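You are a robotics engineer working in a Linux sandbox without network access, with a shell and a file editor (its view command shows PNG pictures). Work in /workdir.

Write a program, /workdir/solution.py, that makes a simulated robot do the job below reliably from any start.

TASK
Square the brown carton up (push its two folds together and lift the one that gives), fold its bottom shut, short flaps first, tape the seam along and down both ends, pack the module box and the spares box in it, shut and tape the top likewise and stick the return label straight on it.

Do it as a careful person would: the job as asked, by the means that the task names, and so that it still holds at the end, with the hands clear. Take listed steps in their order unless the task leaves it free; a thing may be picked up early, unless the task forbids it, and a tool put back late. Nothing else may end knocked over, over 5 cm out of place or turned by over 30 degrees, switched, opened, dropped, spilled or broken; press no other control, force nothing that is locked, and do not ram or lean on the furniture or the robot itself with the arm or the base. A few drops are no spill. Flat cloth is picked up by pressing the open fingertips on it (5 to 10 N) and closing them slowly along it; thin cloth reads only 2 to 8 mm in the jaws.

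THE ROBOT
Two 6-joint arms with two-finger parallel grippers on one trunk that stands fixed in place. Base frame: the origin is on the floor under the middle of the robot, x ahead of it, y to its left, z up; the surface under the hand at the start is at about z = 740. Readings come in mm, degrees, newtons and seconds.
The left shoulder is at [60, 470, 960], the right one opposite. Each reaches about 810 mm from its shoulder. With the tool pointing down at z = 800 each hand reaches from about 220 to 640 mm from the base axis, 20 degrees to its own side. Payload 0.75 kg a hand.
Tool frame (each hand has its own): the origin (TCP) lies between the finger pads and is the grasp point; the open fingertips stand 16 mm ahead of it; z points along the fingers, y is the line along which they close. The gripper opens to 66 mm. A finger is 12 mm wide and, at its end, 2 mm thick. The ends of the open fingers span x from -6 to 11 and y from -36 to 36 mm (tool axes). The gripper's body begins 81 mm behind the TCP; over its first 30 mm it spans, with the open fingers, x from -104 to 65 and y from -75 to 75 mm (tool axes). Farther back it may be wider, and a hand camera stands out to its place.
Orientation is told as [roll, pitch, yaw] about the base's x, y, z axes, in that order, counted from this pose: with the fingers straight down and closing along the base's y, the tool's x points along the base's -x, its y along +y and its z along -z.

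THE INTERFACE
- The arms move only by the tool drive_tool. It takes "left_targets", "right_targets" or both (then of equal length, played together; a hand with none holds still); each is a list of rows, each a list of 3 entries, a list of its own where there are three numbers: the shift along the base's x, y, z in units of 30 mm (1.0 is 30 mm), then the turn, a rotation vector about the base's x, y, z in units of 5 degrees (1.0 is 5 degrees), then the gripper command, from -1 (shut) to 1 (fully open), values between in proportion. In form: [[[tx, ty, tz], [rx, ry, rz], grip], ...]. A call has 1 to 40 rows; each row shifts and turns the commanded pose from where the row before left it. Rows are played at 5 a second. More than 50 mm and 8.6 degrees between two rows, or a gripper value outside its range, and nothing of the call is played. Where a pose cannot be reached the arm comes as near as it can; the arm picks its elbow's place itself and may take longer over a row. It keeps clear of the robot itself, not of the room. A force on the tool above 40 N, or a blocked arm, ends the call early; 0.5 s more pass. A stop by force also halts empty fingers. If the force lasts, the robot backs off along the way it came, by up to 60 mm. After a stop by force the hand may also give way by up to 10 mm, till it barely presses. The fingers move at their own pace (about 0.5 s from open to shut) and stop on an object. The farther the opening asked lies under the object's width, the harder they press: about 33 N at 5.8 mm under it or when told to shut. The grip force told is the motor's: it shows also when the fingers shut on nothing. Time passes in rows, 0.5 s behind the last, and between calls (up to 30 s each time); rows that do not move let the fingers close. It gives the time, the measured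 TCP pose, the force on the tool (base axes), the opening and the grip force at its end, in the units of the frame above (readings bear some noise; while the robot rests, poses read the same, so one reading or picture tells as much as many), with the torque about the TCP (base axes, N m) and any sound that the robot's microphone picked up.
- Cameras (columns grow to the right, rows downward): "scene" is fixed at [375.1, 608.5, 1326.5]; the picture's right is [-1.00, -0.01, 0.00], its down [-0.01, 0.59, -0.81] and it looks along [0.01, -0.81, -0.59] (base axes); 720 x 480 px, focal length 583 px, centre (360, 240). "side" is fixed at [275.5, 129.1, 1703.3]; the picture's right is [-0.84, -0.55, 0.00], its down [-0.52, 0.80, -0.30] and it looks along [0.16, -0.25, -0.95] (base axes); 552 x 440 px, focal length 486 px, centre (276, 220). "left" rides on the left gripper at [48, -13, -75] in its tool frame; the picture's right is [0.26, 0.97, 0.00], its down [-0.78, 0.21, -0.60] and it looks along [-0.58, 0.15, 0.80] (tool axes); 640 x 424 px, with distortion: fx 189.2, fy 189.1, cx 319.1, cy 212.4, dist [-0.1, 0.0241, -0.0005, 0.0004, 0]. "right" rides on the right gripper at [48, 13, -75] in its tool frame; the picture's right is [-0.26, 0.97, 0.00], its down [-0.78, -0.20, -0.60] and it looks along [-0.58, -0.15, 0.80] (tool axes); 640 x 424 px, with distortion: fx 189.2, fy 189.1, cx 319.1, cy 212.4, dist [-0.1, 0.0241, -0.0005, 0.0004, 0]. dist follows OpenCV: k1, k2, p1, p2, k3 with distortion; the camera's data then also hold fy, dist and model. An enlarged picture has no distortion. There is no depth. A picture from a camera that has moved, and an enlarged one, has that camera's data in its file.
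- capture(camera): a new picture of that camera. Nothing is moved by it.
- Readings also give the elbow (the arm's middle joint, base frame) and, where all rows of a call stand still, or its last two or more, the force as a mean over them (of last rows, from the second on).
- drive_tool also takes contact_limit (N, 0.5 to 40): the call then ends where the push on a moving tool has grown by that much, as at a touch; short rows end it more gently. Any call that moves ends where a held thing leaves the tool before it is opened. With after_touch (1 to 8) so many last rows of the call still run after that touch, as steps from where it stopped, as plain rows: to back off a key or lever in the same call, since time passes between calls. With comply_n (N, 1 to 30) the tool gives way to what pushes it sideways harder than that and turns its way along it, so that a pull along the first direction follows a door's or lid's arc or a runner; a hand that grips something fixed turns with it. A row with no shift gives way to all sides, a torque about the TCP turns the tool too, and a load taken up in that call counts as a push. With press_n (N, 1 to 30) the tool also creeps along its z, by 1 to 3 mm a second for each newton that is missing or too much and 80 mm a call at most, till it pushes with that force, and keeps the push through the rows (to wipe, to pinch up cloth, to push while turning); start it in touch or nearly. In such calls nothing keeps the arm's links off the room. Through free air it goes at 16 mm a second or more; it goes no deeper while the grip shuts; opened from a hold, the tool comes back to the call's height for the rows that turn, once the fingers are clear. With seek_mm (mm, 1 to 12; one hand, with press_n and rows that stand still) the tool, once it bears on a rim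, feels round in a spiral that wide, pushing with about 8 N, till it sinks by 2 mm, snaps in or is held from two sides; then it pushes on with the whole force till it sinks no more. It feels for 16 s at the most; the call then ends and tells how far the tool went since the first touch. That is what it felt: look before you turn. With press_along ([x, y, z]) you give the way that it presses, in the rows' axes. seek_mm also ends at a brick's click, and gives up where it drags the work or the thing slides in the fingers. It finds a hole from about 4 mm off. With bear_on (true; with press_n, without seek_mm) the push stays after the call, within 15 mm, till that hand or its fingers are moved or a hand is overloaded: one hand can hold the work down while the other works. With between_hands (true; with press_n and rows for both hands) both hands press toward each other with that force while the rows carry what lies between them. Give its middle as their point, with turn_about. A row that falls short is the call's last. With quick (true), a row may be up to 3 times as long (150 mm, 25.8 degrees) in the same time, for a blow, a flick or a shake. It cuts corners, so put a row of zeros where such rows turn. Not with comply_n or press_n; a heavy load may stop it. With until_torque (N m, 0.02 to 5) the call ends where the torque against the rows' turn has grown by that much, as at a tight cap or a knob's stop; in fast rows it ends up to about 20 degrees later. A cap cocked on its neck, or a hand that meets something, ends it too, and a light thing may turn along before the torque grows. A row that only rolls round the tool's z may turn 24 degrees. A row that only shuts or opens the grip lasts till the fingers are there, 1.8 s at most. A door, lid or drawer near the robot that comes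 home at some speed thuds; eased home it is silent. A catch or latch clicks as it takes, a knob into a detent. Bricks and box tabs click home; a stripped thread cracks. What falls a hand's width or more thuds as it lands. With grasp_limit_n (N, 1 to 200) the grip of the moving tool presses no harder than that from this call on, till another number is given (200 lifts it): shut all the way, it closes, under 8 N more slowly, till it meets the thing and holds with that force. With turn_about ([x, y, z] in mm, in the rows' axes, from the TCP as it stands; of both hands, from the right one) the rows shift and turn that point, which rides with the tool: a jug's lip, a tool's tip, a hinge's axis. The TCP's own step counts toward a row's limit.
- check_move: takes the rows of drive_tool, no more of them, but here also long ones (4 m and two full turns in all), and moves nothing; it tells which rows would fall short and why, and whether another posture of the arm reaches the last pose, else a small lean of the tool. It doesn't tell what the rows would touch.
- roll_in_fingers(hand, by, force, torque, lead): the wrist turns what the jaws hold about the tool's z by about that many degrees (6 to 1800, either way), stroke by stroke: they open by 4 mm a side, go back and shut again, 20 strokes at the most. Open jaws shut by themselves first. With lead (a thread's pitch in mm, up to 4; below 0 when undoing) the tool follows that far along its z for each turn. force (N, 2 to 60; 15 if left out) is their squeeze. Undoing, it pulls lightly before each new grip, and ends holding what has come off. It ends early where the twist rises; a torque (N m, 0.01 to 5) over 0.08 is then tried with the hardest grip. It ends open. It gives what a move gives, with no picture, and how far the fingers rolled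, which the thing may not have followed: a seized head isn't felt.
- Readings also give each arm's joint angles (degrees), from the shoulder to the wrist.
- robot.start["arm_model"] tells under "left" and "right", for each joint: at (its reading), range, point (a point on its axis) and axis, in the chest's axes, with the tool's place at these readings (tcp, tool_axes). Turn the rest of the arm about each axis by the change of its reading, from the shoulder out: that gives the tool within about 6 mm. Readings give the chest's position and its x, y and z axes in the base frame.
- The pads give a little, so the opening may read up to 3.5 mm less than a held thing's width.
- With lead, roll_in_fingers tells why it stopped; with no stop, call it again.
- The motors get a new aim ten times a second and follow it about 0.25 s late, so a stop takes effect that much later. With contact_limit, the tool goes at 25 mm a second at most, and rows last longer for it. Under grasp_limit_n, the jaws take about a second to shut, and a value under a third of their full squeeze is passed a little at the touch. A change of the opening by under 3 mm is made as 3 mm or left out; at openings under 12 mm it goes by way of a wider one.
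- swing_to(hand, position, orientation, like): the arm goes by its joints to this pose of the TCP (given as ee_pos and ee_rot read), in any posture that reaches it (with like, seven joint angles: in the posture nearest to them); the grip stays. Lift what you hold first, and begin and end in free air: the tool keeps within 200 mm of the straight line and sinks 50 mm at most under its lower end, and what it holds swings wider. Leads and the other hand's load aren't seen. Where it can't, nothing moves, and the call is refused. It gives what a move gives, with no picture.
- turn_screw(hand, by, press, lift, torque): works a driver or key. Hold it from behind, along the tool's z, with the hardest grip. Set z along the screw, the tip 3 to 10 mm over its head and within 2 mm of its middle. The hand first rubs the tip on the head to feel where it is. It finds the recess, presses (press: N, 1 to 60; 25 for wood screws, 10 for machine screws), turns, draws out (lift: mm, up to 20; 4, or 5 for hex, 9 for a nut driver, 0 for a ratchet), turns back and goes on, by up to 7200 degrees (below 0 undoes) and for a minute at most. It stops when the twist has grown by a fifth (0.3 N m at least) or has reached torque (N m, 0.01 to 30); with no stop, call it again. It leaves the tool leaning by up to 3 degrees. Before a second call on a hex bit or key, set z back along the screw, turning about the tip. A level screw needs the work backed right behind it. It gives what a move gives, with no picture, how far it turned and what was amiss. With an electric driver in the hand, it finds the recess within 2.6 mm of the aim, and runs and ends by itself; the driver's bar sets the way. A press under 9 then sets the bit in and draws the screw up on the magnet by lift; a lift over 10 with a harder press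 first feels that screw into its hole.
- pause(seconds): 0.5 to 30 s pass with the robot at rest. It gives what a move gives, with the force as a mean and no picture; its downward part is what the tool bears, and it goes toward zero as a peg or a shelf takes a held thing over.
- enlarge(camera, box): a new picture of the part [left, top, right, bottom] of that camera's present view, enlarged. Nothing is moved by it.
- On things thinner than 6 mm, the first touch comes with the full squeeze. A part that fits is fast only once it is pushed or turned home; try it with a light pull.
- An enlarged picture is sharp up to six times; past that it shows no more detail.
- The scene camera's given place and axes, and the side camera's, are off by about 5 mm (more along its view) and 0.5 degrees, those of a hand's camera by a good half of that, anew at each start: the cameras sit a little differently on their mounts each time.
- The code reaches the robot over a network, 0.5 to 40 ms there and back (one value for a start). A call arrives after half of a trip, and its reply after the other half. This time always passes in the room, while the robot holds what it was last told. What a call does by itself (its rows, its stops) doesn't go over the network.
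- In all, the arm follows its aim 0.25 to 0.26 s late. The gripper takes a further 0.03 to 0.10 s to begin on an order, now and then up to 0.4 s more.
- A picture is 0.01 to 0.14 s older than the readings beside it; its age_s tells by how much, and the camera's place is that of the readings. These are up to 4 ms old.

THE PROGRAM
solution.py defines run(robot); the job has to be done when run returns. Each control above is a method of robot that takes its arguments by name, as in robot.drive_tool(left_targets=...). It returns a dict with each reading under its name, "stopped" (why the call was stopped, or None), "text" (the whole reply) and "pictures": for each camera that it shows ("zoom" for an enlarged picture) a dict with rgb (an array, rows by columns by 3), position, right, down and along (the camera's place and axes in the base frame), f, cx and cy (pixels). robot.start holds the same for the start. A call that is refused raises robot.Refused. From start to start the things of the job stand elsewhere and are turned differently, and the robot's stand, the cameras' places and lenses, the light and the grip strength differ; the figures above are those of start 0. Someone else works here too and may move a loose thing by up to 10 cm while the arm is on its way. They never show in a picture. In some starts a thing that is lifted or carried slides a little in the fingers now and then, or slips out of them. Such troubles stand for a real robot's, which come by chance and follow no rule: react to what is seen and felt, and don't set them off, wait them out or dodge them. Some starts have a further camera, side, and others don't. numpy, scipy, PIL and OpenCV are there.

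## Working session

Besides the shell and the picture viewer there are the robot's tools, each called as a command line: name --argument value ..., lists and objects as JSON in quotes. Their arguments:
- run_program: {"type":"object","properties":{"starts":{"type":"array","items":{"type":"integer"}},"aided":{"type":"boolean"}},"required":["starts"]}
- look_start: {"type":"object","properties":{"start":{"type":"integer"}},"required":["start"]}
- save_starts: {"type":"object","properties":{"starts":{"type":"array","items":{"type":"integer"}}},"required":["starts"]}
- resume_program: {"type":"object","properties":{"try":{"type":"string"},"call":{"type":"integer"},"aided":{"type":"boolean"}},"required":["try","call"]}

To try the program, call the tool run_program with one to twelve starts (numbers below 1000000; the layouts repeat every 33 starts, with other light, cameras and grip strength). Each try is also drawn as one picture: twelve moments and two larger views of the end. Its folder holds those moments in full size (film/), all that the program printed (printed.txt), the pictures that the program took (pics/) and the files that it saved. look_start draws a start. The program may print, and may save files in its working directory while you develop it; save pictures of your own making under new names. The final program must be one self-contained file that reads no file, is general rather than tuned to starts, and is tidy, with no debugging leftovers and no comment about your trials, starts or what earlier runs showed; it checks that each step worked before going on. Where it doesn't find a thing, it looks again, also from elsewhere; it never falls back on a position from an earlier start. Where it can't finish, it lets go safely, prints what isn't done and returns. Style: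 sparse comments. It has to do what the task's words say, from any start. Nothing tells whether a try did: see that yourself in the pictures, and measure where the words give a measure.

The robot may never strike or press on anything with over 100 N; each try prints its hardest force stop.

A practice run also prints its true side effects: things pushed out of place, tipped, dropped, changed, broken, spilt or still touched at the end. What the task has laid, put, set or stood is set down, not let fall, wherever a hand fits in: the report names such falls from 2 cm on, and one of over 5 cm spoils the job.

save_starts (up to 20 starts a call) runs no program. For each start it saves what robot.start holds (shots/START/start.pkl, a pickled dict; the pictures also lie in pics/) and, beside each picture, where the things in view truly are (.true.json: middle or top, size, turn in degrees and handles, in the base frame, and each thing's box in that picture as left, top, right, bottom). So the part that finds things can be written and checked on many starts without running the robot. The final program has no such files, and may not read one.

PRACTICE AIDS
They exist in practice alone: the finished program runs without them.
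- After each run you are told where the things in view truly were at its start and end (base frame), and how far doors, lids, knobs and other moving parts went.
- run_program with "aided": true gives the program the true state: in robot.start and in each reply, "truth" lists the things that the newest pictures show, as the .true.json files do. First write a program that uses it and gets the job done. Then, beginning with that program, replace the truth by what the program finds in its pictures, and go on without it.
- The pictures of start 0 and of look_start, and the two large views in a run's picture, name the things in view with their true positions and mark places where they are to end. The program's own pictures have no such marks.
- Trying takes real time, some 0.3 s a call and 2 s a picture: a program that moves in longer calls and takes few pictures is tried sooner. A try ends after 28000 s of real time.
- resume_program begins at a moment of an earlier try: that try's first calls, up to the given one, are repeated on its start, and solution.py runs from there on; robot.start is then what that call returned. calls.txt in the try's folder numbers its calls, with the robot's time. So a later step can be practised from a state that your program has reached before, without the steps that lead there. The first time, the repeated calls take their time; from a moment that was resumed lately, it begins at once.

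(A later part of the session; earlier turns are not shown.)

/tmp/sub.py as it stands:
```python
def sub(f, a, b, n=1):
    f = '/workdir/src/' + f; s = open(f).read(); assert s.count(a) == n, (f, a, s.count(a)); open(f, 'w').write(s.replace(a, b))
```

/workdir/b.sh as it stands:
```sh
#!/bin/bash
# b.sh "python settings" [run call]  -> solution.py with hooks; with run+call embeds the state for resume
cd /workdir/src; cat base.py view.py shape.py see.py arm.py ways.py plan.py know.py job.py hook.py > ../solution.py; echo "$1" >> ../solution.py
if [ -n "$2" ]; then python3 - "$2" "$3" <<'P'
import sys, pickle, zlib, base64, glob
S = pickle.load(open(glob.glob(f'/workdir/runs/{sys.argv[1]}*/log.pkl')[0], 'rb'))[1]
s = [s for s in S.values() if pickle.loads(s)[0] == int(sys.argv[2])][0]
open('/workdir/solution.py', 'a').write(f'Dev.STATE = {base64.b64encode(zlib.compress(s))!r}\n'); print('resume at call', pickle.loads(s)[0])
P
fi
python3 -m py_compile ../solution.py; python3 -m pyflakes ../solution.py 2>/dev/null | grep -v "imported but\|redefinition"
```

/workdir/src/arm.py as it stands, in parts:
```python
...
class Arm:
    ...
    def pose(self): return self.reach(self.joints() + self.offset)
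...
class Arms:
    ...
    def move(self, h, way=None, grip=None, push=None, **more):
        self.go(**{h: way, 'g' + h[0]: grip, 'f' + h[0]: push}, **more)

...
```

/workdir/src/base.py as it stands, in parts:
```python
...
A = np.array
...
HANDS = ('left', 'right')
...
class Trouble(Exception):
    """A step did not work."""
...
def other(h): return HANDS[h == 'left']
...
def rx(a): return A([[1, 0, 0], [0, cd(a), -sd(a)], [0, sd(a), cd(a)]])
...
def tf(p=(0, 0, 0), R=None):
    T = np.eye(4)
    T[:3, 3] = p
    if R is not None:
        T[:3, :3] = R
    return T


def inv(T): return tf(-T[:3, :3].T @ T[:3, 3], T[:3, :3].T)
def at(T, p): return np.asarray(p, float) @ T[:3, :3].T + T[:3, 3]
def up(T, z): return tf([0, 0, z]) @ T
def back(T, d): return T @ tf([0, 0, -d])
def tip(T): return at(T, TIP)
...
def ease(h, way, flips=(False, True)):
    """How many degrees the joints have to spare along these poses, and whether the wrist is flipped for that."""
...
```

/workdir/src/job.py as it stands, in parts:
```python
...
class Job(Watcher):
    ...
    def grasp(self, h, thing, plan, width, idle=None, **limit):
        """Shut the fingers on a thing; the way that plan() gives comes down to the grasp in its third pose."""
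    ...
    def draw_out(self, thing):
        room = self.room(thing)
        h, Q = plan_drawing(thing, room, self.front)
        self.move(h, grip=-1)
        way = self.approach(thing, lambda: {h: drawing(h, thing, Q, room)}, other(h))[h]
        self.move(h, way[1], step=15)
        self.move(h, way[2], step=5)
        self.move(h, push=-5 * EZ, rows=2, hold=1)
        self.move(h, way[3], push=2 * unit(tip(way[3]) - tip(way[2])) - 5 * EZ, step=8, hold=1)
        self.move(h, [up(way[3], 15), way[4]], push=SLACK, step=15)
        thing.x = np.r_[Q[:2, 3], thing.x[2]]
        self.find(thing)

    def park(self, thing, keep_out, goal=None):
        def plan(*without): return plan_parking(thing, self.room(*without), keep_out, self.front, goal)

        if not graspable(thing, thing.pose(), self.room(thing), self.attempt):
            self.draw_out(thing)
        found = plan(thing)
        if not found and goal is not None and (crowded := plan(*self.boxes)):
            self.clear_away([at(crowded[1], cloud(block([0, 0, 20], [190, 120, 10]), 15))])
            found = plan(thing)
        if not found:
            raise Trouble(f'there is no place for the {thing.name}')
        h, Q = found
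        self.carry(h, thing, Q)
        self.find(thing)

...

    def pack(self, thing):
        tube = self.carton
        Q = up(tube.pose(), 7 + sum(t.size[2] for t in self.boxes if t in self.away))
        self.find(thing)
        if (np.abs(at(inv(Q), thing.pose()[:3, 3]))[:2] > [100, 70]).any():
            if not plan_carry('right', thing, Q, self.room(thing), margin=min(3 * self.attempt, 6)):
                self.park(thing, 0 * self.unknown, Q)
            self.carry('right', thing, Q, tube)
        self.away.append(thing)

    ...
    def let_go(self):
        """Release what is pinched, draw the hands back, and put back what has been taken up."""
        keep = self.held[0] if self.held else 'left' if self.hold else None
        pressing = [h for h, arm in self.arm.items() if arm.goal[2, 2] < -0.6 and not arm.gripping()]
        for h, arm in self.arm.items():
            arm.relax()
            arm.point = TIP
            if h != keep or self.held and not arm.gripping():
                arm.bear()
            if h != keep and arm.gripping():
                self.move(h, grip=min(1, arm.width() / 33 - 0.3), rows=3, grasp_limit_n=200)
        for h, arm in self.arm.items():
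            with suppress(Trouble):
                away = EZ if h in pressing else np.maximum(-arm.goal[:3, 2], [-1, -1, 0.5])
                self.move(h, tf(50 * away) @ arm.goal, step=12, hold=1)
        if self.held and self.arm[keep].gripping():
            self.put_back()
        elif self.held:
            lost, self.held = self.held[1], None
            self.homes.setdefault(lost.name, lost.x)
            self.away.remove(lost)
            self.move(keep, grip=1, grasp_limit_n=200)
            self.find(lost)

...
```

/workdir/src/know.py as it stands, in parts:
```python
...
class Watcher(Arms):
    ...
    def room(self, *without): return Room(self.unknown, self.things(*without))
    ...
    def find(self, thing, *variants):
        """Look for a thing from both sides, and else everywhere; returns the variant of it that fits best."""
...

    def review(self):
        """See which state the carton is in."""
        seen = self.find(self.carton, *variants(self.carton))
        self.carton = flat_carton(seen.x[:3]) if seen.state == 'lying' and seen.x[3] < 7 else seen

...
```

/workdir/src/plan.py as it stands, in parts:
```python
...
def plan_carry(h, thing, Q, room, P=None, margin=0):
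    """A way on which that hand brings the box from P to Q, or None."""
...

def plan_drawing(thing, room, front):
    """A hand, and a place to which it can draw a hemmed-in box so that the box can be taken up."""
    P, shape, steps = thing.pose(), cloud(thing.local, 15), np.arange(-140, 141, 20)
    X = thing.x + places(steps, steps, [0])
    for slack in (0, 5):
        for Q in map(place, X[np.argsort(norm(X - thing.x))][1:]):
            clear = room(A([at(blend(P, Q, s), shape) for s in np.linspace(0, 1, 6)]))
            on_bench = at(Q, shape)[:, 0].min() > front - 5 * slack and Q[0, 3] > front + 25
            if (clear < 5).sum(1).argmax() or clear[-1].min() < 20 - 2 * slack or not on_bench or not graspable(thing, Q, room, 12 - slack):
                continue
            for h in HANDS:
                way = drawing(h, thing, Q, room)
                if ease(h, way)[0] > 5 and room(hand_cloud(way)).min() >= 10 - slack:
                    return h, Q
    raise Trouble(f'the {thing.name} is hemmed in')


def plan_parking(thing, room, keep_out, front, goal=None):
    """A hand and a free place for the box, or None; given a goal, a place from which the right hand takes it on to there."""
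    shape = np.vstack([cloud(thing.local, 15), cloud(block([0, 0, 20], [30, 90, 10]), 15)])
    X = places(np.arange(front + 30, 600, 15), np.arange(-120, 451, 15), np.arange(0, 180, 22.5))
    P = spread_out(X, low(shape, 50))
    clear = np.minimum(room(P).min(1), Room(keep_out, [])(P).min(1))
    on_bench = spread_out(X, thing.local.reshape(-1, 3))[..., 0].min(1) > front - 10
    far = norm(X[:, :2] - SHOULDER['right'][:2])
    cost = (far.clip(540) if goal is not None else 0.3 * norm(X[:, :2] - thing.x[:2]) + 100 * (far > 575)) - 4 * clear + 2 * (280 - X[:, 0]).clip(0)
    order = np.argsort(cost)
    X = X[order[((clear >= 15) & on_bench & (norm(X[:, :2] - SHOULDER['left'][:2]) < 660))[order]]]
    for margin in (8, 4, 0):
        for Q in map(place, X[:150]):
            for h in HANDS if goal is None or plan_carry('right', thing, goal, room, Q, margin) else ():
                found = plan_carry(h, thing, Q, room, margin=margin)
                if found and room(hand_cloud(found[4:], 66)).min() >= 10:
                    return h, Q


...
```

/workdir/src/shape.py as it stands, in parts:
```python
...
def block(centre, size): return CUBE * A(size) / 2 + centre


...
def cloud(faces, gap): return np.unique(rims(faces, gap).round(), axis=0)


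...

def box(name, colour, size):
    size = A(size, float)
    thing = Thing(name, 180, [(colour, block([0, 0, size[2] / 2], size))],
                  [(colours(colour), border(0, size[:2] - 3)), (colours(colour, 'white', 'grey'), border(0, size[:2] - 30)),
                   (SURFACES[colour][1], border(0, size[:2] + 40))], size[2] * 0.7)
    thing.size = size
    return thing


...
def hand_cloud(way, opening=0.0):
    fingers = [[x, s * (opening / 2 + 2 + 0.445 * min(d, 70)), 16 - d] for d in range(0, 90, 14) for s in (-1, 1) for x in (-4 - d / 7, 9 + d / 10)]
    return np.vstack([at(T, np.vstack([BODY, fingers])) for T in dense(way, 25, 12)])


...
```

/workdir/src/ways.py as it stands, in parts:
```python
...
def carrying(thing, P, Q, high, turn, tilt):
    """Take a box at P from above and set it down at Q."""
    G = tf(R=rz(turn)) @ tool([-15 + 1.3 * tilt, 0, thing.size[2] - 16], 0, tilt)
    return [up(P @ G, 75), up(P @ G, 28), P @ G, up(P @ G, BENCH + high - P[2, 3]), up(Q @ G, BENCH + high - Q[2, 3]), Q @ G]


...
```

```bash
cd /workdir; sed -n 170,192p src/ways.py; grep -n "^def " src/base.py | cut -c1-170 | head -50; grep -n "^class Room" -A26 src/plan.py; grep -n "^def easiest" -A16 src/*.py | cut -d- -f3- | cut -c1-170; grep -n "\.size\b" src/*.py | cut -c1-150
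```

```text
    i, z = over_flap(a, np.interp(a, [20, 90], [57, 45]))
    y = side * (71.75 + np.interp(a, [-30, 0, 30], [18, 7, 2]) - i)
    return U @ (tool([-60, y, z], -30, 45) if h == 'left' else tool([10, y, z], 150, 25, 180))


def carrying(thing, P, Q, high, turn, tilt):
    """Take a box at P from above and set it down at Q."""
    G = tf(R=rz(turn)) @ tool([-15 + 1.3 * tilt, 0, thing.size[2] - 16], 0, tilt)
    return [up(P @ G, 75), up(P @ G, 28), P @ G, up(P @ G, BENCH + high - P[2, 3]), up(Q @ G, BENCH + high - Q[2, 3]), Q @ G]


def drawing(h, thing, Q, room):
    """The fingertips press on the box's lid and slide it to Q."""
    P = thing.pose()
    tools = (tool([x * thing.size[0], 0, thing.size[2]], head, tilt) for x in (0, -0.25, 0.25) for tilt in (20, 40) for head in range(0, 360, 30))
    return easiest(h, ([back(P @ T, 70), back(P @ T, 15), P @ T, Q @ T, back(Q @ T, 70)] for T in tools), 12, room)


def gun_grip(askew=0, pitch=43, roll=180):
    """At the usual pitch the handle's end bears on the palm, so that the gun cannot swing down."""
    return tf([-44, -17, 26], rz(askew) @ ry(-pitch) @ rz(roll) @ DOWN)


23:def other(h): return HANDS[h == 'left']
24:def sd(a): return np.sin(np.radians(a))
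25:def cd(a): return np.cos(np.radians(a))
26:def norm(v): return np.linalg.norm(v, axis=-1)
27:def unit(v): return A(v, float) / norm(v)
28:def wrap(a, period=360.0): return (a + period / 2) % period - period / 2
29:def rv(v): return Rotation.from_rotvec(np.radians(v)).as_matrix()
30:def vr(R): return np.degrees(Rotation.from_matrix(R).as_rotvec())
31:def rx(a): return A([[1, 0, 0], [0, cd(a), -sd(a)], [0, sd(a), cd(a)]])
32:def ry(a): return A([[cd(a), 0, sd(a)], [0, 1, 0], [-sd(a), 0, cd(a)]])
33:def rz(a): return A([[cd(a), -sd(a), 0], [sd(a), cd(a), 0], [0, 0, 1]])
34:def axes(z, y): return np.column_stack([np.cross(y, z), y, z])
37:def tf(p=(0, 0, 0), R=None):
45:def inv(T): return tf(-T[:3, :3].T @ T[:3, 3], T[:3, :3].T)
46:def at(T, p): return np.asarray(p, float) @ T[:3, :3].T + T[:3, 3]
47:def up(T, z): return tf([0, 0, z]) @ T
48:def back(T, d): return T @ tf([0, 0, -d])
49:def tip(T): return at(T, TIP)
50:def nudge(T, x): return T @ tf(x[:3], rv(x[3:6]))
51:def place(x, z=BENCH): return tf([x[0], x[1], z], rz(x[2]))
52:def yaw_of(T): return np.degrees(np.arctan2(T[1, 0], T[0, 0]))
53:def turn_between(T0, T1): return vr(T1[:3, :3] @ T0[:3, :3].T)
56:def blend(T0, T1, s):
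60:def tool(p, head, tilt=0.0, roll=0.0):
66:def eye(p, dist, head, tilt, roll=0.0):
88:def chain(h, q):
101:def fk(h, q): return chain(h, q)[0]
102:def foot(h, error): return nudge(tf(SHOULDER[h]), error[6:12]) @ tf(-SHOULDER[h])
105:def ik(h, T, flip=False):
121:def follow(h, T, q0):
130:def dense(way, step=30.0, turn=8.0):
138:def ease(h, way, flips=(False, True)):
160:def swing(h, q0, q1, floor, outline):
187:def lead(h, q, push, point, load):
src/ways.py:8:def easiest(h, ways, enough=12, room=None, avoid=None):
    """The first way with enough to spare in the joints, and to the room and the points to avoid; or else the best."""
    best = -999, None
    for way in ways:
        score = ease(h, way)[0]
        if room and score > best[0]:
            score = min(score, room(hand_cloud(way)).min() - 5)
        if avoid is not None and score > max(best[0], 0):
            score = min(score, gap(avoid, swept(h, way)) / 4)
        best = max(best, (score, way), key=lambda pair: pair[0])
        if best[0] > enough:
            break
    return best[1]


def dragging(C0, C1, room, high=0):
    """Two fingertips press the carton flat and slide it from C0 to C1. They turn with it, or swivel where room is short."""
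src/hook.py:97:    elif g: note = f"err {(at(T, [0, 0, thing.size[2] / 2]) - g['centre']).round()} yaw {wrap(yaw_of(T) - g['yaw'], 180):.0f} tilt {g['
src/job.py:63:        way = self.grasp(h, thing, plan, thing.size[1] - 1, other(h), grasp_limit_n=18)
src/job.py:524:        Q = up(tube.pose(), 7 + sum(t.size[2] for t in self.boxes if t in self.away))
src/see.py:154:        errors, places = dict(zip(cameras, x[start.size:].reshape(len(cameras), -1))), start + x[:start.size].reshape(-1, 3)
src/see.py:164:    for camera, error in zip(cameras, (u * sigma)[start.size:].reshape(len(cameras), -1)):
src/shape.py:65:    thing.size = size
src/ways.py:177:    G = tf(R=rz(turn)) @ tool([-15 + 1.3 * tilt, 0, thing.size[2] - 16], 0, tilt)
src/ways.py:184:    tools = (tool([x * thing.size[0], 0, thing.size[2]], head, tilt) for x in (0, -0.25, 0.25) for tilt in (20, 40) for head in range(
```

```bash
cd /workdir; sed -n '/^class Dev/,$p' src/hook.py | cut -c1-220 | head -75
```

```text
class Dev:
    n = 0; log = []; now = {}; out = None; states = {}; STATE = None; override = (); last = 99; pics = 0; tries = 3; first = 0; instead = None; watch = (); shots = []; quiet = False
def say(*a):
    if Dev.out is None: Dev.out = open('log.txt', 'w')
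    t = ' '.join(map(str, a)).replace('. ', ' ').replace('.]', ']').replace('[ ', '[')
    while '  ' in t: t = t.replace('  ', ' ')
    print(f'[{Dev.n}]', t.replace('[ ', '['), file=Dev.out, flush=True)
_call = Arms.call
def call(self, name, **k):
    Dev.n += 1
    r = _call(self, name, **k)
    Dev.reply = r
    if name == 'capture': Dev.shots.append((Dev.n, k['camera']))
    if name == 'capture': Dev.now.update({t['name']: t for t in r.get('truth', [])})
    if name in ('drive_tool', 'swing_to'):
        Dev.now = {}
        hs = [h for h in HANDS if h + '_targets' in k or k.get('hand') == h]
        extra = [f'{a}: {b}'[:150] for a, b in r.items() if not any(w in a for w in ('_ee_', 'contact_force', 'moment', 'gripper_width', 'grip_force', 'joint', 'elbow', 'chest', 'text', 'clock', 'truth', 'pictures', 'mea
        if 'out of reach' in r['text']: extra.append(r['text'][r['text'].index('out of reach'):][:160].replace('\n', ' '))
        fr = [f for f in traceback.extract_stack() if f.name not in ('call', 'go', 'move', 'enter', 'travel', 'hop', 'settle', 'approach', 'stand_by', 'find', 'feel')][-1]
        say(f'{fr.name[:6]}:{fr.lineno}', 'hop' if name == 'swing_to' else '', ' | '.join(f"{h[0]} {tip(self.arm[h].pose()).round()} e{self.arm[h].miss().round()} {norm(turn_between(self.arm[h].goal, self.arm[h].pose()))
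        if fr.name in Dev.watch and not Dev.now:
            Dev.n += 1; Dev.shots.append((Dev.n, 'scene')); t = true_carton({t['name']: t for t in _call(self, 'capture', camera='scene')['truth']})
            if t: say('   true', t[0][:3, 3].round(), f'yaw{yaw_of(t[0]):.0f} rise{np.degrees(np.arcsin(t[0][2, 0])):.0f} a{t[1]:.0f}', *(f'{k}{v[1]:.0f}' for k, v in t[2].items() if abs(v[1]) > 3))
    return r
Arms.call = call
_look = Arms.look
def look(self, h):
    v = _look(self, h); v.n = Dev.n; return v
Arms.look = look
NAMES = {'brown carton': 'fw', **{f'brown carton {n} wall': n[0] + 'w' for n in ('left', 'right', 'back')},
         **{f'brown carton {n} {e} flap': n[0] + e[0] for n in ('left', 'right', 'back', 'front') for e in ('top', 'bottom')}}
def true_carton(now):
    t = {NAMES[n]: v for n, v in now.items() if n in NAMES}
    if len(t) < 3: return None
    a = ([t[n]['now'] for n in ('lw', 'rw') if n in t] + [180 - t[n]['now'] for n in ('bw',) if n in t] + [90])[0]
    c = [A([-100, 0, 3.5]), A([100, 0, 3.5])]; c += [c[1] + 140 * A([cd(a), 0, sd(a)]), c[0] + 140 * A([cd(a), 0, sd(a)])]
    M, hinge = {}, {}
    for i, n in enumerate('frbl'):
        p, q = c[i], c[(i + 1) % 4]; u = unit(q - p); m = np.cross(u, EY); H = 44 if i % 2 else 48
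        W = tf((p + q) / 2 - 1.75 * m - (c[0] + c[2]) / 2, np.column_stack([u, EY, m])); M[n + 'w'] = W[:3, 3]
        for e, s in (('b', -1), ('t', 1)):
            hinge[n + e] = at(W, [0, s * H, 0])
            if n + e in t: M[n + e] = at(W @ tf([0, s * H, 0], rx(s * t[n + e]['now'])), [0, s * 36, 0])
    P, Q = A([M[n] for n in t]), A([t[n]['centre'] for n in t], float)
    R = Rotation.align_vectors(Q - Q.mean(0), P - P.mean(0))[0].as_matrix(); B = tf(Q.mean(0) - R @ P.mean(0), R)
    return B, a, {n: (at(B, p), t[n]['now'] if n in t else np.nan) for n, p in hinge.items()}
def true_x(thing, now):
    if thing.name == 'carton':
        r = true_carton(now)
        if r is None: return None, ''
        B, a, flaps = r; state = getattr(thing, 'state', 'flat')
        if state in ('flat', 'lying'):
            C = B @ tf([-70 * cd(a), 0, -3.5 - 70 * sd(a)]); x = A([*C[:2, 3], yaw_of(C), a, 0, 0, 0, 0])
            return x[:len(thing.x)], f'z{C[2, 3]:.0f} a{a:.0f} up{B[2, 2]:.2f}'
        x = A([*B[:2, 3], thing.x[2] + wrap(yaw_of(B) - thing.x[2], 180), a if B[2, 1] < 0 else 180 - a, 0, 0, 0, 0]); U = place(x, B[2, 3] + 46)
        for i, p in enumerate(([0, -72, 0], [102, 0, 0], [0, 72, 0], [-102, 0, 0])): x[4 + i] = min(flaps.values(), key=lambda f: norm(f[0] - at(U, p)))[1]
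        return x, f'z{B[2, 3]:.0f} up{B[2, 1]:.3f}'
    g = now.get({'tape gun': 'blue tape gun', 'label feeder': 'return label', 'label': 'return label'}.get(thing.name, thing.name))
    if g is None: return None, ''
    return A([*g['centre'][:2], thing.x[2] + wrap(g['yaw'] - thing.x[2], thing.period)]), f"z{g['centre'][2]:.0f} t{g['tilt']}"
def light(views):
    out = []
    for v in views:
        w = copy.copy(v); w.rgb = w.sorted = None; w.camera = copy.deepcopy(v.camera); out.append(w)
    return out
_locate = Watcher.locate
def locate(self, thing, views, within=130):
    e = dict(n=Dev.n, thing=copy.deepcopy(thing), others=copy.deepcopy(self.things(thing)), views=light(views), now=dict(Dev.now))
    ok = _locate(self, thing, views, within); x, note = true_x(thing, Dev.now); e.update(true=x, got=thing.x.copy()); Dev.log.append(e)
    if ok or not Dev.quiet: say('SEE', thing.name, getattr(thing, 'state', ''), thing.x.round(), f'm{thing.match:.2f} s{thing.score:.0f}', '' if ok else 'LOST', *(('err', (thing.x - x).round(), note) if x is not None els
    if x is not None and (getattr(thing, 'state', thing.name) in Dev.override): thing.x = np.where(np.isnan(x), thing.x, x); return True
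    return ok
Watcher.locate = locate
_likeliest = Watcher.likeliest
```

```bash
cd /workdir; sed -n '/^def run(robot)/,$p' src/hook.py | cut -c1-240; grep -n "^class Room" -A24 src/*.py | cut -d- -f3- | cut -c1-170; sed -n 60,66p src/base.py; grep -n "def relax" -A8 src/arm.py;  grep -n "Trouble\|held thing\|stopped" runs/161_start261/calls.txt | head; awk '{print $1,$2,$4}' runs/161_start261/calls.txt | sed -n '375,440p' | tr '\n' ';' | sed 's/drive_tool/d/g; s/capture/c/g'
```

```text
def run(robot):
    job = Job(robot)
    if Dev.STATE:
        Dev.n, Dev.first, d = thaw(zlib.decompress(base64.b64decode(Dev.STATE))); job.__dict__.update(d); job.rolled = False
        for arm in job.arm.values(): arm.reply = robot.start
    try:
        for i, (what, step) in list(enumerate(job.steps()))[Dev.first:Dev.last + 1]:
            Dev.i = i; keep(job); say('STEP', i, what)
            if i == Dev.first and Dev.instead: step = lambda: Dev.instead(job)
            for job.attempt in range(Dev.tries):
                try:
                    if job.attempt: job.let_go()
                    if job.attempt and i: job.review()
                    step(); break
                except Trouble as why:
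                    where = ' '.join(f'{f.name}:{f.lineno}' for f in traceback.extract_tb(why.__traceback__)[1:])
                    print(f'[{Dev.n}] {i} {str(why)[:110]}'); say('TROUBLE', str(why)[:100], where); job.looks()
            else:
                with suppress(Trouble): job.let_go()
                print('Not done', i); return
    except Exception: say('CRASH', traceback.format_exc()); raise
    finally: open('log.pkl', 'wb').write(freeze((Dev.log, Dev.states, Dev.shots)))
def only_tape(job):
    job.tape(); job.carton = Tube(job.carton.state, job.carton.x, 90, [90] * 4, taped=True); job.find(job.carton)
def watch_tape(job):
    seen = {}
    ih = job.in_hand
    def in_hand(*a): seen['g'] = g = ih(*a); return g
    job.in_hand = in_hand; go = job.go; U = job.carton.rim()
    def g(*a, **k):
        go(*a, **k)
        if 'g' not in seen or traceback.extract_stack()[-2].name not in ('tape', 'roll_on_end'): return
        now = {}
        for c in ('scene', 'left', 'right'): Dev.n += 1; Dev.shots.append((Dev.n, c)); now.update({t['name']: t for t in _call(job, 'capture', camera=c)['truth']})
        t, c = now.get('blue tape gun'), true_carton(now); T = job.right.pose() @ seen['g']
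        if t and c:
            p, q = at(inv(U), t['centre']), at(inv(U), t['handles'][0]); p0, q0 = at(inv(U) @ T, [0, 0, 29]), at(inv(U) @ T, [-93, -16, 29])
            ang = lambda d: np.degrees(np.arctan2(d[2], d[0])); da = wrap(ang(q - p) - ang(q0 - p0)); r0 = at(inv(U) @ T, ROLLER + [0, 0, 29]); r = p + ry(-da) @ (r0 - p0); C = at(inv(U), c[0][:3, 3])
            say('    roller believed', r0.round(), 'true', (r - C * [1, 1, 0]).round(), f'dlean {da:.1f} carton', C.round(), f'yaw {wrap(yaw_of(c[0]) - yaw_of(U), 180):.0f}')
    job.go = g
    say('WHOLE', job.tape()); job.go = go
    job.go(left=up(job.left.goal, 15), fl=SLACK, step=5); job.go(left=back(up(job.left.goal, 15), 70)); job.put_back(); job.review()
def try_wall(job):
    self = job; U = self.carton.rim(); ex = U[:3, 0]
    grip = self.in_hand('right', self.gun, inv(gun_grip()))
    def T(*p): return rolling(U, *p) @ inv(grip)
    self.enter(right=taping(U, grip))
    for f, lean, yaw, z0 in Dev.cases:
        try:
            def W(*p): return U @ tf([116, 0, 0], rz(yaw)) @ tf([-116, 0, 0]) @ inv(U) @ T(*p)
            self.go(right=T(150, 0, 25), hold=1)
            grip = self.in_hand('right', self.gun, grip, 'left', 'scene'); self.right.point = at(grip, ROLLER + [0, 0, 29])
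            self.go(right=W(132, z0, lean)); self.settle('right'); self.go(right=W(115, z0, lean), step=5); h = [self.listen()]
            self.go(fr=-f * ex, fl=0.7 * f * ex - 14 * EZ, rows=4, hold=1); h.append(self.listen())
            for z in (-26, -15, -4): self.go(right=W(115, z, lean), step=6); h.append(self.listen())
            self.go(right=W(114, 22, lean - 5), fr=SLACK, fl=-14 * EZ, step=4); h.append(self.listen())
            self.go(right=T(170, 30, 25), step=15); h.append(self.listen())
            say('CASE', f, lean, yaw, z0, h)
        except Trouble as why: say('CASE', f, lean, yaw, why)
_ends = Job.ends_taped
def ends_taped(self):
    r = _ends(self); say('ENDS', r); return r
Job.ends_taped = ends_taped
def rest_of_seal(job):
    def once(): del job.fold_long_flaps, job.take_gun
    if not job.attempt: job.fold_long_flaps, job.take_gun = (lambda: None), once
    job.seal()
def try_far(job):
    roll = job.roll_on_end
    def tape(inward, *poses):
        if inward @ job.carton.rim()[:3, 0] > 0: return roll(inward, *poses) if False else far(inward, *poses)
        return roll(inward, *poses)
    def far(inward, a, b):
        def tape():
            for s in (0, 0.3, 0.55, 0.78, 1):
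                job.go(right=blend(a, b, s), fr=8 * inward, fl=-0.7 * 8 * inward - 16 * EZ, rows=2 if s else 3, step=6, hold=1)
        tape(); return True
    job.roll_on_end = tape
    watch_tape(job)
src/see.py:193:class Room:
    """How far points keep from what stands on the bench, up to 30 mm."""

    def __init__(self, unknown, things):
        relief = np.where(unknown > 0, unknown + BENCH, 0).astype(np.float32)
        for face in (face for t in things for face in t.faces(t.x)):
            cover = np.zeros_like(relief)
            cv2.fillConvexPoly(cover, ((face[:, :2] - GRID[0, 0]) / CELL * 16).astype(np.int32)[:, ::-1].copy(), face[:, 2].max(), shift=4)
            relief = np.maximum(relief, cover)
        self.reliefs = np.dstack([cv2.dilate(relief, cv2.getStructuringElement(cv2.MORPH_ELLIPSE, (n, n))) for n in range(1, 13, 2)])
        self.wide = cv2.dilate(relief, cv2.getStructuringElement(cv2.MORPH_ELLIPSE, (17, 17))).clip(
            np.where(GRID[..., 0] < TRUNK[0] + 25, TRUNK[1] - 12, BENCH + 35))

    def floor(self, P): return cells(self.wide, P) + 20

    def __call__(self, P):
        return np.maximum(P[..., 2:] - cells(self.reliefs, P), CELL * np.arange(6)).min(-1).clip(0, 30)


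def tape_shows(views, U, end):
    """Whether the middle of that end wall differs in colour from its sides, down to 30 mm below the rim; None if unseen."""
    P = at(U, np.dstack(np.broadcast_arrays(104 * end, np.r_[-56:-40:4, -8:8:2, 44:60:4], np.arange(-34, -11, 2)[:, None])))
    contrasts = []
    for v in views:
        seen = sample(v.rgb * v.camera.gain, np.clip(v.project(P), -9, 9999))
def tool(p, head, tilt=0.0, roll=0.0):
    """Fingertips at p, leaning by `tilt` so that they point toward `head`; `roll` turns about the fingers."""
    R = rz(head) @ ry(-tilt) @ rz(roll) @ DOWN
    return tf(A(p, float) - 16 * R[:, 2], R)


def eye(p, dist, head, tilt, roll=0.0):
68:    def relax(self):
69-        """Take the place where the tool is for its goal."""
70-        self.q = self.joints() + self.offset
71-        self.goal, self.push, self.way, self.trim = self.pose(), np.zeros(3), np.zeros(6), np.zeros(6)
72-
73-    def restart(self):
74-        """Carry on from where a stopped call has left the arm."""
75-        self.relax()
76-        self.aim, self.adrift = self.aim_for(self.q), True
375 704.9 c;376 704.9 c;377 706.5 d;378 711.1 d;379 711.1 c;380 711.2 c;381 711.2 c;382 713.5 d;383 714.6 d;384 714.6 c;385 714.6 c;386 714.6 c;387 716.9 d;388 719.2 d;389 721.4 d;390 724.7 d;391 726.4 d;392 728.5 d;393 729.6 d;394 733.8 d;395 738.4 d;396 738.4 c;397 738.4 c;398 738.4 c;399 744.6 d;400 750.3 d;401 750.3 c;402 750.4 c;403 750.4 c;404 762.1 d;405 766.3 d;406 766.3 c;407 766.3 c;408 766.3 c;409 768.3 d;410 772.5 d;411 776.5 d;412 776.5 c;413 776.5 c;414 776.5 c;415 786.5 d;416 789.4 d;417 789.4 c;418 789.4 c;419 789.5 c;420 793.0 d;421 794.1 d;422 794.1 c;423 794.2 c;424 794.2 c;425 798.5 d;426 801.4 d;427 802.5 d;428 804.2 d;429 806.0 d;430 810.8 d;431 819.4 d;432 819.4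 c;433 819.4 c;434 819.4 c;435 838.7 d;436 842.7 d;437 842.7 c;438 842.7 c;439 842.7 c;440 846.6 d;
```

```bash
cd /workdir/src; head -12 base.py; grep -n "def move" -A6 arm.py | cut -c1-170; sed -n 176,186p shape.py | cut -c1-170; PYTHONPATH=/tmp python3 - <<'P'
from sub import sub
sub('shape.py', '''def box(name, colour, size):
    size = A(size, float)''', '''def box(name, colour, size, x=None):
    size = A(size, float)''')
sub('shape.py', '''    thing.size = size
    return thing
''', '''    thing.colour, thing.size, thing.x = colour, size, x
    return thing


def on_its_side(thing): return thing.size[2] > thing.size[1]


def postures(thing):
    """The box lying flat, and standing on a long side."""
    low, wide, long = sorted(thing.size)
    return [box(thing.name, thing.colour, size, thing.x) for size in ((long, wide, low), (long, low, wide))]
''')
sub('ways.py', '''def drawing(h, thing, Q, room):''', '''def tipping(thing, P, side, turn, tilt):
    """Take a box that stands on its side at P, lean it over one edge, and draw the fingers off it."""
    way, edge = carrying(thing, P, P, 0, turn, tilt)[:3], P @ tf([0, side * thing.size[1] / 2, 0])
    way += [up(edge @ tf(R=rx(-side * a)) @ inv(edge) @ way[2], 3) for a in (17, 34, 50)]
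    return way + [back(way[-1], 70)]


def drawing(h, thing, Q, room):''')
sub('plan.py', '''def plan_drawing(thing, room, front):''', '''def plan_tipping(thing, P, room, front, hands=HANDS, margin=0):
    """A hand and a way to lay the box flat that stands on its side at P, or None."""
    long, low, wide = thing.size
    for side in (1, -1):
        bed = at(P, cloud(block([0, side * (low + wide) / 2, 5], [long, wide, 10]), 15))
        if room(bed).min() < 15 or bed[:, 0].min() < front:
            continue
        for h in hands:
            for way in (tipping(thing, P, side, turn, tilt) for tilt in (0, 15, 30) for turn in (0, 180)):
                if ease(h, way)[0] > 3 + margin and room(hand_cloud(way, 66)).min() > 4 + margin:
                    return h, way


def plan_drawing(thing, room, front):''')
sub('plan.py', '''        for Q in map(place, X[:150]):
            for h in HANDS if goal is None''', '''        for Q in map(place, X[:150]):
            if goal is not None and margin and on_its_side(thing) and not plan_tipping(thing, Q, room, front, margin=margin + 4):
                continue
            for h in HANDS if goal is None''')
sub('know.py', '''    def review(self):''', '''    def find_box(self, thing):
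        """A box that has fallen may have come to stand on its side."""
        vars(thing).update(vars(self.find(*postures(thing))))

    def review(self):''')
sub('job.py', '''    def park(self, thing, keep_out, goal=None):''', '''    def lay_flat(self, h, thing):
        def plan():
            found = plan_tipping(thing, thing.pose(), self.room(thing), self.front, [h])
            if not found:
                raise Trouble(f'there is no room to lay the {thing.name} flat')
            return found[1]

        self.move(h, grip=1)
        way = self.grasp(h, thing, plan, thing.size[1] - 1, other(h), grasp_limit_n=18)
        self.move(h, way[3:6], step=8, hold=1)
        self.move(h, grip=thing.size[1] / 33 - 0.4, rows=4, grasp_limit_n=200)
        self.move(h, way[6], step=8)
        thing.x = np.r_[tip(way[5])[:2], thing.x[2]]
        self.find_box(thing)

    def park(self, thing, keep_out, goal=None):''')
sub('job.py', '''        self.find(thing)
        if (np.abs(at(inv(Q), thing.pose()[:3, 3]))[:2] > [100, 70]).any():
            if not plan_carry(''', '''        self.find_box(thing)
        if (np.abs(at(inv(Q), thing.pose()[:3, 3]))[:2] > [100, 70]).any():
            if on_its_side(thing) and not tippable():
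                self.park(thing, 0 * self.unknown, Q)
            if on_its_side(thing) and (found := tippable()):
                self.lay_flat(found[0], thing)
            if not plan_carry(''')
sub('job.py', '''    def pack(self, thing):
        tube = self.carton''', '''    def pack(self, thing):
        def tippable(): return plan_tipping(thing, thing.pose(), self.room(thing), self.front, margin=4)

        tube = self.carton''')
sub('job.py', '''            self.move(keep, grip=1, grasp_limit_n=200)
            self.find(lost)''', '''            self.move(keep, grip=1, grasp_limit_n=200)
            (self.find_box if lost in self.boxes else self.find)(lost)''')
P
cd /workdir; ./b.sh "Dev.tries = 8; Dev.last = 7"
```

```text
"""Erects, packs, tapes and labels a carton with two arms. Lengths are in mm, angles in degrees, forces in N."""
from contextlib import suppress

import cv2
import numpy as np
from scipy.spatial import cKDTree
from scipy.spatial.transform import Rotation

A = np.array
EX, EY, EZ = np.eye(3)
HANDS = ('left', 'right')
BENCH = 740.0
153:    def move(self, h, way=None, grip=None, push=None, **more):
154-        self.go(**{h: way, 'g' + h[0]: grip, 'f' + h[0]: push}, **more)
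155-
156-    def hop(self, arm, q):
157-        """A short move by the joints, for where the wrist passes its singular posture."""
158-        arm.way = np.zeros(6)
159-        T = arm.aim_for(q)


def hand_cloud(way, opening=0.0):
    fingers = [[x, s * (opening / 2 + 2 + 0.445 * min(d, 70)), 16 - d] for d in range(0, 90, 14) for s in (-1, 1) for x in (-4 - d / 7, 9 + d / 10)]
    return np.vstack([at(T, np.vstack([BODY, fingers])) for T in dense(way, 25, 12)])


OUTLINE = hand_cloud([np.eye(4)], 66)


def arm_cloud(h, Q, outline=OUTLINE):
```

run_program --starts '[261]' --aided true

```text
start 261: the program ran to its end; ended at 897 s after 496 calls; force stops 0; side effects: none; picture: runs/162_start261/film.png
truly, at the start (base frame, mm): brown carton middle [378.0, -121.0, 742.0], turned -83.0 degrees; module box middle [338.0, 84.0, 755.0], turned 156.0 degrees; brown carton inside top [336.0, -126.0, 813.0], turned -83.0 degrees; spares box middle [326.0, 211.0, 756.0], turned -77.0 degrees; return label middle [562.0, 155.0, 815.0], turned -88.0 degrees; brown carton left wall middle [374.0, -91.0, 748.0], turned to 2.0 degrees (shut 90.0, open 0.0); brown carton left top flap middle [453.0, -81.0, 748.0], turned to 0.0 degrees (shut 90.0, open 0.0); brown carton front top flap middle [461.0, -111.0, 742.0], turned to 0.0 degrees (shut 90.0, open 0.0); brown carton back wall middle [395.0, -260.0, 751.0], turned to 178.0 degrees (shut 90.0, open 0.0); brown carton left bottom flap middle [295.0, -101.0, 748.0], turned to 0.0 degrees (shut 90.0, open 0.0); brown carton front bottom flap middle [294.0, -132.0, 742.0], turned to 0.0 degrees (shut 90.0, open 0.0); brown carton back top flap middle [478.0, -250.0, 751.0], turned to 0.0 degrees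 (shut 90.0, open 0.0); brown carton back bottom flap middle [312.0, -270.0, 751.0], turned to 0.0 degrees (shut 90.0, open 0.0); blue tape gun middle [493.0, -420.0, 769.0], turned 22.0 degrees; label feeder middle [595.0, 156.0, 777.0], turned -88.0 degrees; power socket middle [375.0, 410.0, 749.0], turned 3.0 degrees
truly, at the end (base frame, mm): brown carton middle [465.0, -121.0, 790.0], turned -48.0 degrees; module box middle [407.0, -164.0, 762.0], turned 132.0 degrees; brown carton inside top [412.0, -170.0, 748.0], turned -48.0 degrees; spares box middle [408.0, -168.0, 793.0], turned -50.0 degrees; return label middle [562.0, 155.0, 815.0], turned -88.0 degrees; brown carton back top flap middle [343.0, -224.0, 870.0], turned to -27.4 degrees (shut 90.0, open 0.0); brown carton right top flap middle [478.0, -243.0, 870.0], turned to 0.0 degrees (shut 90.0, open 0.0); brown carton front top flap middle [477.0, -111.0, 870.0], turned to -26.5 degrees (shut 90.0, open 0.0); brown carton left top flap middle [341.0, -92.0, 870.0], turned to -0.0 degrees (shut 90.0, open 0.0); brown carton back wall middle [355.0, -213.0, 790.0], turned to 87.5 degrees (shut 90.0, open 0.0); brown carton right wall middle [478.0, -243.0, 790.0], turned to 92.5 degrees (shut 90.0, open 0.0); brown carton left wall middle [341.0, -92.0, 790.0], turned to 92.5 degrees (shut 90.0, open 0.0); brown carton right bottom flap middle [456.0, -215.0, 746.0], turned to 89.8 degrees (shut 90.0, open 0.0); brown carton back bottom flap middle [381.0, -189.0, 742.0], turned to 89.9 degrees (shut 90.0, open 0.0); brown carton front bottom flap middle [439.0, -145.0, 742.0], turned to 90.1 degrees (shut 90.0, open 0.0); brown carton left bottom flap middle [364.0, -120.0, 746.0], turned to 89.8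 degrees (shut 90.0, open 0.0)
truly, parts that move: brown carton left wall turns from 90 (shut) to 0 (open) degrees: 2 at the start, 2 to 135 on the way, 92.5 at the end; brown carton left top flap turns from 90 (shut) to 0 (open) degrees: 0 at the start, 0 to 0 on the way, -0 at the end; brown carton front top flap turns from 90 (shut) to 0 (open) degrees: 0 at the start, -56.9 to 8.9 on the way, -26.5 at the end; brown carton back wall turns from 90 (shut) to 0 (open) degrees: 178 at the start, 45 to 178 on the way, 87.5 at the end; brown carton left bottom flap turns from 90 (shut) to 0 (open) degrees: 0 at the start, 0 to 105.4 on the way, 89.8 at the end; brown carton front bottom flap turns from 90 (shut) to 0 (open) degrees: 0 at the start, -1.5 to 90.4 on the way, 90.1 at the end; brown carton back top flap turns from 90 (shut) to 0 (open) degrees: 0 at the start, -59 to 2.5 on the way, -27.4 at the end; brown carton back bottom flap turns from 90 (shut) to 0 (open) degrees: 0 at the start, -1.3 to 90.4 on the way, 89.9 at the end
[388] 6 the module box has moved
```

```bash
cd /workdir; ./S 1; grep "SEE .* box.* of\| of \[" runs/162_start261/log.txt | grep box | cut -c1-170; sed -n '/^_likeliest/,/^def run/p' src/hook.py | cut -c1-220 | head -32; W=150 ./L 162 372 392; diff <(head -400 runs/161_start261/calls.txt | awk '{print $4}') <(head -400 runs/162_start261/calls.txt| awk '{print $4}') | head -3
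```

```text
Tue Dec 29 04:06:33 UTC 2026
== 162_start261 0@0 1@26 2@137 3@161 4@280 5@307 6@340 7@433 
[388] TROUBLE the module box has moved <lambda>:2189 pack:2100 carry:1613 grasp:1571 confirm:1518
[345] SEE module box [419 257 -67] m0.96 s108 err [-0 -1 -0] z755 t0 of [108, 57]
[404] SEE module box [334 43 -89] m0.96 s113 err [-1 -0 -1] z755 t0 of [113, 42]
[438] SEE spares box [326 211 -77] m0.92 s72 err [-0 -0 -0] z756 t0 of [71, 40]
_likeliest = Watcher.likeliest
def likeliest(self, views, variants, within=130):
    if len(variants) == 1: return _likeliest(self, views, variants, within)
    global say
    keep, said = say, []
    say = lambda *a: said.append(a)
    try: t = _likeliest(self, views, variants, within)
    finally: say = keep
    say(*said[variants.index(t) if t else 0], 'of', [int(v.score) for v in variants]); return t
Watcher.likeliest = likeliest
_in_hand = Watcher.in_hand
def in_hand(self, h, thing, grip, *cameras):
    G = _in_hand(self, h, thing, grip, *cameras); D = G @ inv(grip); g = Dev.now.get({'tape gun': 'blue tape gun'}.get(thing.name, thing.name)); T = self.arm[h].pose() @ G
    note = ''
    if g and 'gun' in thing.name: note = f"err centre {((at(T, [0, 0, 29]) - g['centre']) @ T[:3, :3]).round()} handle {((at(T, [-93, -16, 29]) - g['handles'][0]) @ T[:3, :3]).round()}"
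    elif thing.name == 'label':
        g = Dev.now.get('return label'); note = g and f"err {(T[:3, 3] - g['centre']).round()} yaw {wrap(yaw_of(T) - g['yaw'], 180):.0f} tilt {np.degrees(np.arccos(T[2, 2])):.0f} vs {g['tilt']}"
    elif g: note = f"err {(at(T, [0, 0, thing.size[2] / 2]) - g['centre']).round()} yaw {wrap(yaw_of(T) - g['yaw'], 180):.0f} tilt {g['tilt']}"
    say('HELD', thing.name, f'm{thing.match:.2f}', D[:3, 3].round(1), vr(D[:3, :3]).round(1), note); return G
Watcher.in_hand = in_hand
class Loader(pickle.Unpickler):
    def find_class(self, module, name): return globals()[name] if name in ('Arm', 'Camera', 'Thing', 'Tube', 'View', 'Held') else super().find_class(module, name)
class Saver(pickle.Pickler):
    def reducer_override(self, o):
        if type(o).__name__ in ('Arm', 'Camera', 'Thing', 'Tube', 'View', 'Held'):
            import types
            return types.SimpleNamespace, (), {**{k: v for k, v in o.__dict__.items() if k != 'reply'}, 'cls': type(o).__name__}
        return NotImplemented
def freeze(o):
    f = io.BytesIO(); Saver(f).dump(o); return f.getvalue()
def thaw(data):
    import types
[374] SEE module box [286 17 -90] m0.96 s118 err [0 1 0] z755 t0
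[375] carry:1612 r [233 -100 952] e[0 -2 -1] F[4 7 0] w66.1
[376] grasp:1568 l [215 158 929] e[0 0 1] F[4 -8 -1] w66.1
[377] grasp:1568 r [283 27 834] e[-3 -5 5] 4d F[-7 -16 -1] w66.1
[378] grasp:1568 r [286 34 831] e[0 2 2] F[-7 -16 0] w66.1
[381] SEE module box [284 17 -90] m0.96 s128 err [-2 1 0] z755 t0
[382] grasp:1568 r [285 34 831] e[1 2 2] F[0 -3 1] w66.1
[383] grasp:1569 r [283 33 785] e[-2 1 3] F[1 3 4] w66.1
[384] grasp:1570 r [285 31 780] e[0 -1 -2] F[-5 -14 3] w66.1
[385] grasp:1570 r [286 33 782] e[1 1 0] F[-5 -16 1] w66.1
[388] SEE module box [334 44 -89] m0.95 s95 err [-1 1 -1] z755 t0
[388] TROUBLE the module box has moved <lambda>:2189 pack:2100 carry:1613 grasp:1571 confirm:1518
[391] MARK let_go
[392] let_go:2176 l [213 158 980] e[-1 0 1] F[0 -1 -8] w66.1
135,136d134
< drive_tool
< drive_tool
```

```bash
cd /workdir; ./b.sh "Dev.tries = 8; Dev.last = 7
def both(job):
    if not job.attempt:
        for arm in job.arm.values(): arm.restart()
        job.review(); job.boxes[0].x = A([390., 170, 60])
    job.pack(job.boxes[0])
Dev.instead = both" 162_start261 340
```

```text
resume at call 340
```

resume_program --try "161_start261" --call 403 --aided true

```text
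start 261: the program ran to its end; ended at 996 s after 147 calls; force stops 0; side effects: none; picture: runs/163_start261/film.png
truly, at the start (base frame, mm): brown carton middle [378.0, -121.0, 742.0], turned -83.0 degrees; module box middle [338.0, 84.0, 755.0], turned 156.0 degrees; brown carton inside top [336.0, -126.0, 813.0], turned -83.0 degrees; spares box middle [326.0, 211.0, 756.0], turned -77.0 degrees; return label middle [562.0, 155.0, 815.0], turned -88.0 degrees; brown carton left wall middle [374.0, -91.0, 748.0], turned to 2.0 degrees (shut 90.0, open 0.0); brown carton left top flap middle [453.0, -81.0, 748.0], turned to 0.0 degrees (shut 90.0, open 0.0); brown carton front top flap middle [461.0, -111.0, 742.0], turned to 0.0 degrees (shut 90.0, open 0.0); brown carton back wall middle [395.0, -260.0, 751.0], turned to 178.0 degrees (shut 90.0, open 0.0); brown carton left bottom flap middle [295.0, -101.0, 748.0], turned to 0.0 degrees (shut 90.0, open 0.0); brown carton front bottom flap middle [294.0, -132.0, 742.0], turned to 0.0 degrees (shut 90.0, open 0.0); brown carton back top flap middle [478.0, -250.0, 751.0], turned to 0.0 degrees (shut 90.0, open 0.0); brown carton back bottom flap middle [312.0, -270.0, 751.0], turned to 0.0 degrees (shut 90.0, open 0.0); blue tape gun middle [493.0, -420.0, 769.0], turned 22.0 degrees; label feeder middle [595.0, 156.0, 777.0], turned -88.0 degrees; power socket middle [375.0, 410.0, 749.0], turned 3.0 degrees
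truly, at the end (base frame, mm): brown carton middle [459.0, -120.0, 790.0], turned -47.0 degrees; module box middle [400.0, -164.0, 762.0], turned -46.0 degrees; brown carton inside top [407.0, -169.0, 748.0], turned -47.0 degrees; spares box middle [400.0, -169.0, 793.0], turned -47.0 degrees; return label middle [562.0, 155.0, 815.0], turned -88.0 degrees; brown carton back top flap middle [338.0, -225.0, 870.0], turned to -27.2 degrees (shut 90.0, open 0.0); brown carton right top flap middle [475.0, -241.0, 870.0], turned to 0.0 degrees (shut 90.0, open 0.0); brown carton front top flap middle [470.0, -109.0, 870.0], turned to -26.2 degrees (shut 90.0, open 0.0); brown carton left top flap middle [334.0, -93.0, 870.0], turned to -0.0 degrees (shut 90.0, open 0.0); brown carton back wall middle [350.0, -214.0, 790.0], turned to 87.5 degrees (shut 90.0, open 0.0); brown carton right wall middle [474.0, -241.0, 790.0], turned to 92.5 degrees (shut 90.0, open 0.0); brown carton left wall middle [334.0, -93.0, 790.0], turned to 92.5 degrees (shut 90.0, open 0.0); brown carton right bottom flap middle [451.0, -214.0, 746.0], turned to 89.8 degrees (shut 90.0, open 0.0); brown carton back bottom flap middle [376.0, -189.0, 742.0], turned to 90.0 degrees (shut 90.0, open 0.0); brown carton front bottom flap middle [433.0, -144.0, 742.0], turned to 90.1 degrees (shut 90.0, open 0.0); brown carton left bottom flap middle [358.0, -120.0, 746.0], turned to 89.8 degrees (shut 90.0, open 0.0)
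truly, parts that move: brown carton left wall turns from 90 (shut) to 0 (open) degrees: 2 at the start, 2 to 135 on the way, 92.5 at the end; brown carton left top flap turns from 90 (shut) to 0 (open) degrees: 0 at the start, 0 to 0 on the way, -0 at the end; brown carton front top flap turns from 90 (shut) to 0 (open) degrees: 0 at the start, -56.3 to 8.4 on the way, -26.2 at the end; brown carton back wall turns from 90 (shut) to 0 (open) degrees: 178 at the start, 45 to 178 on the way, 87.5 at the end; brown carton left bottom flap turns from 90 (shut) to 0 (open) degrees: 0 at the start, -0.1 to 109.6 on the way, 89.8 at the end; brown carton front bottom flap turns from 90 (shut) to 0 (open) degrees: 0 at the start, -0.1 to 90.4 on the way, 90.1 at the end; brown carton back top flap turns from 90 (shut) to 0 (open) degrees: 0 at the start, -58.5 to 2.5 on the way, -27.2 at the end; brown carton back bottom flap turns from 90 (shut) to 0 (open) degrees: 0 at the start, 0 to 90.4 on the way, 90 at the end
```

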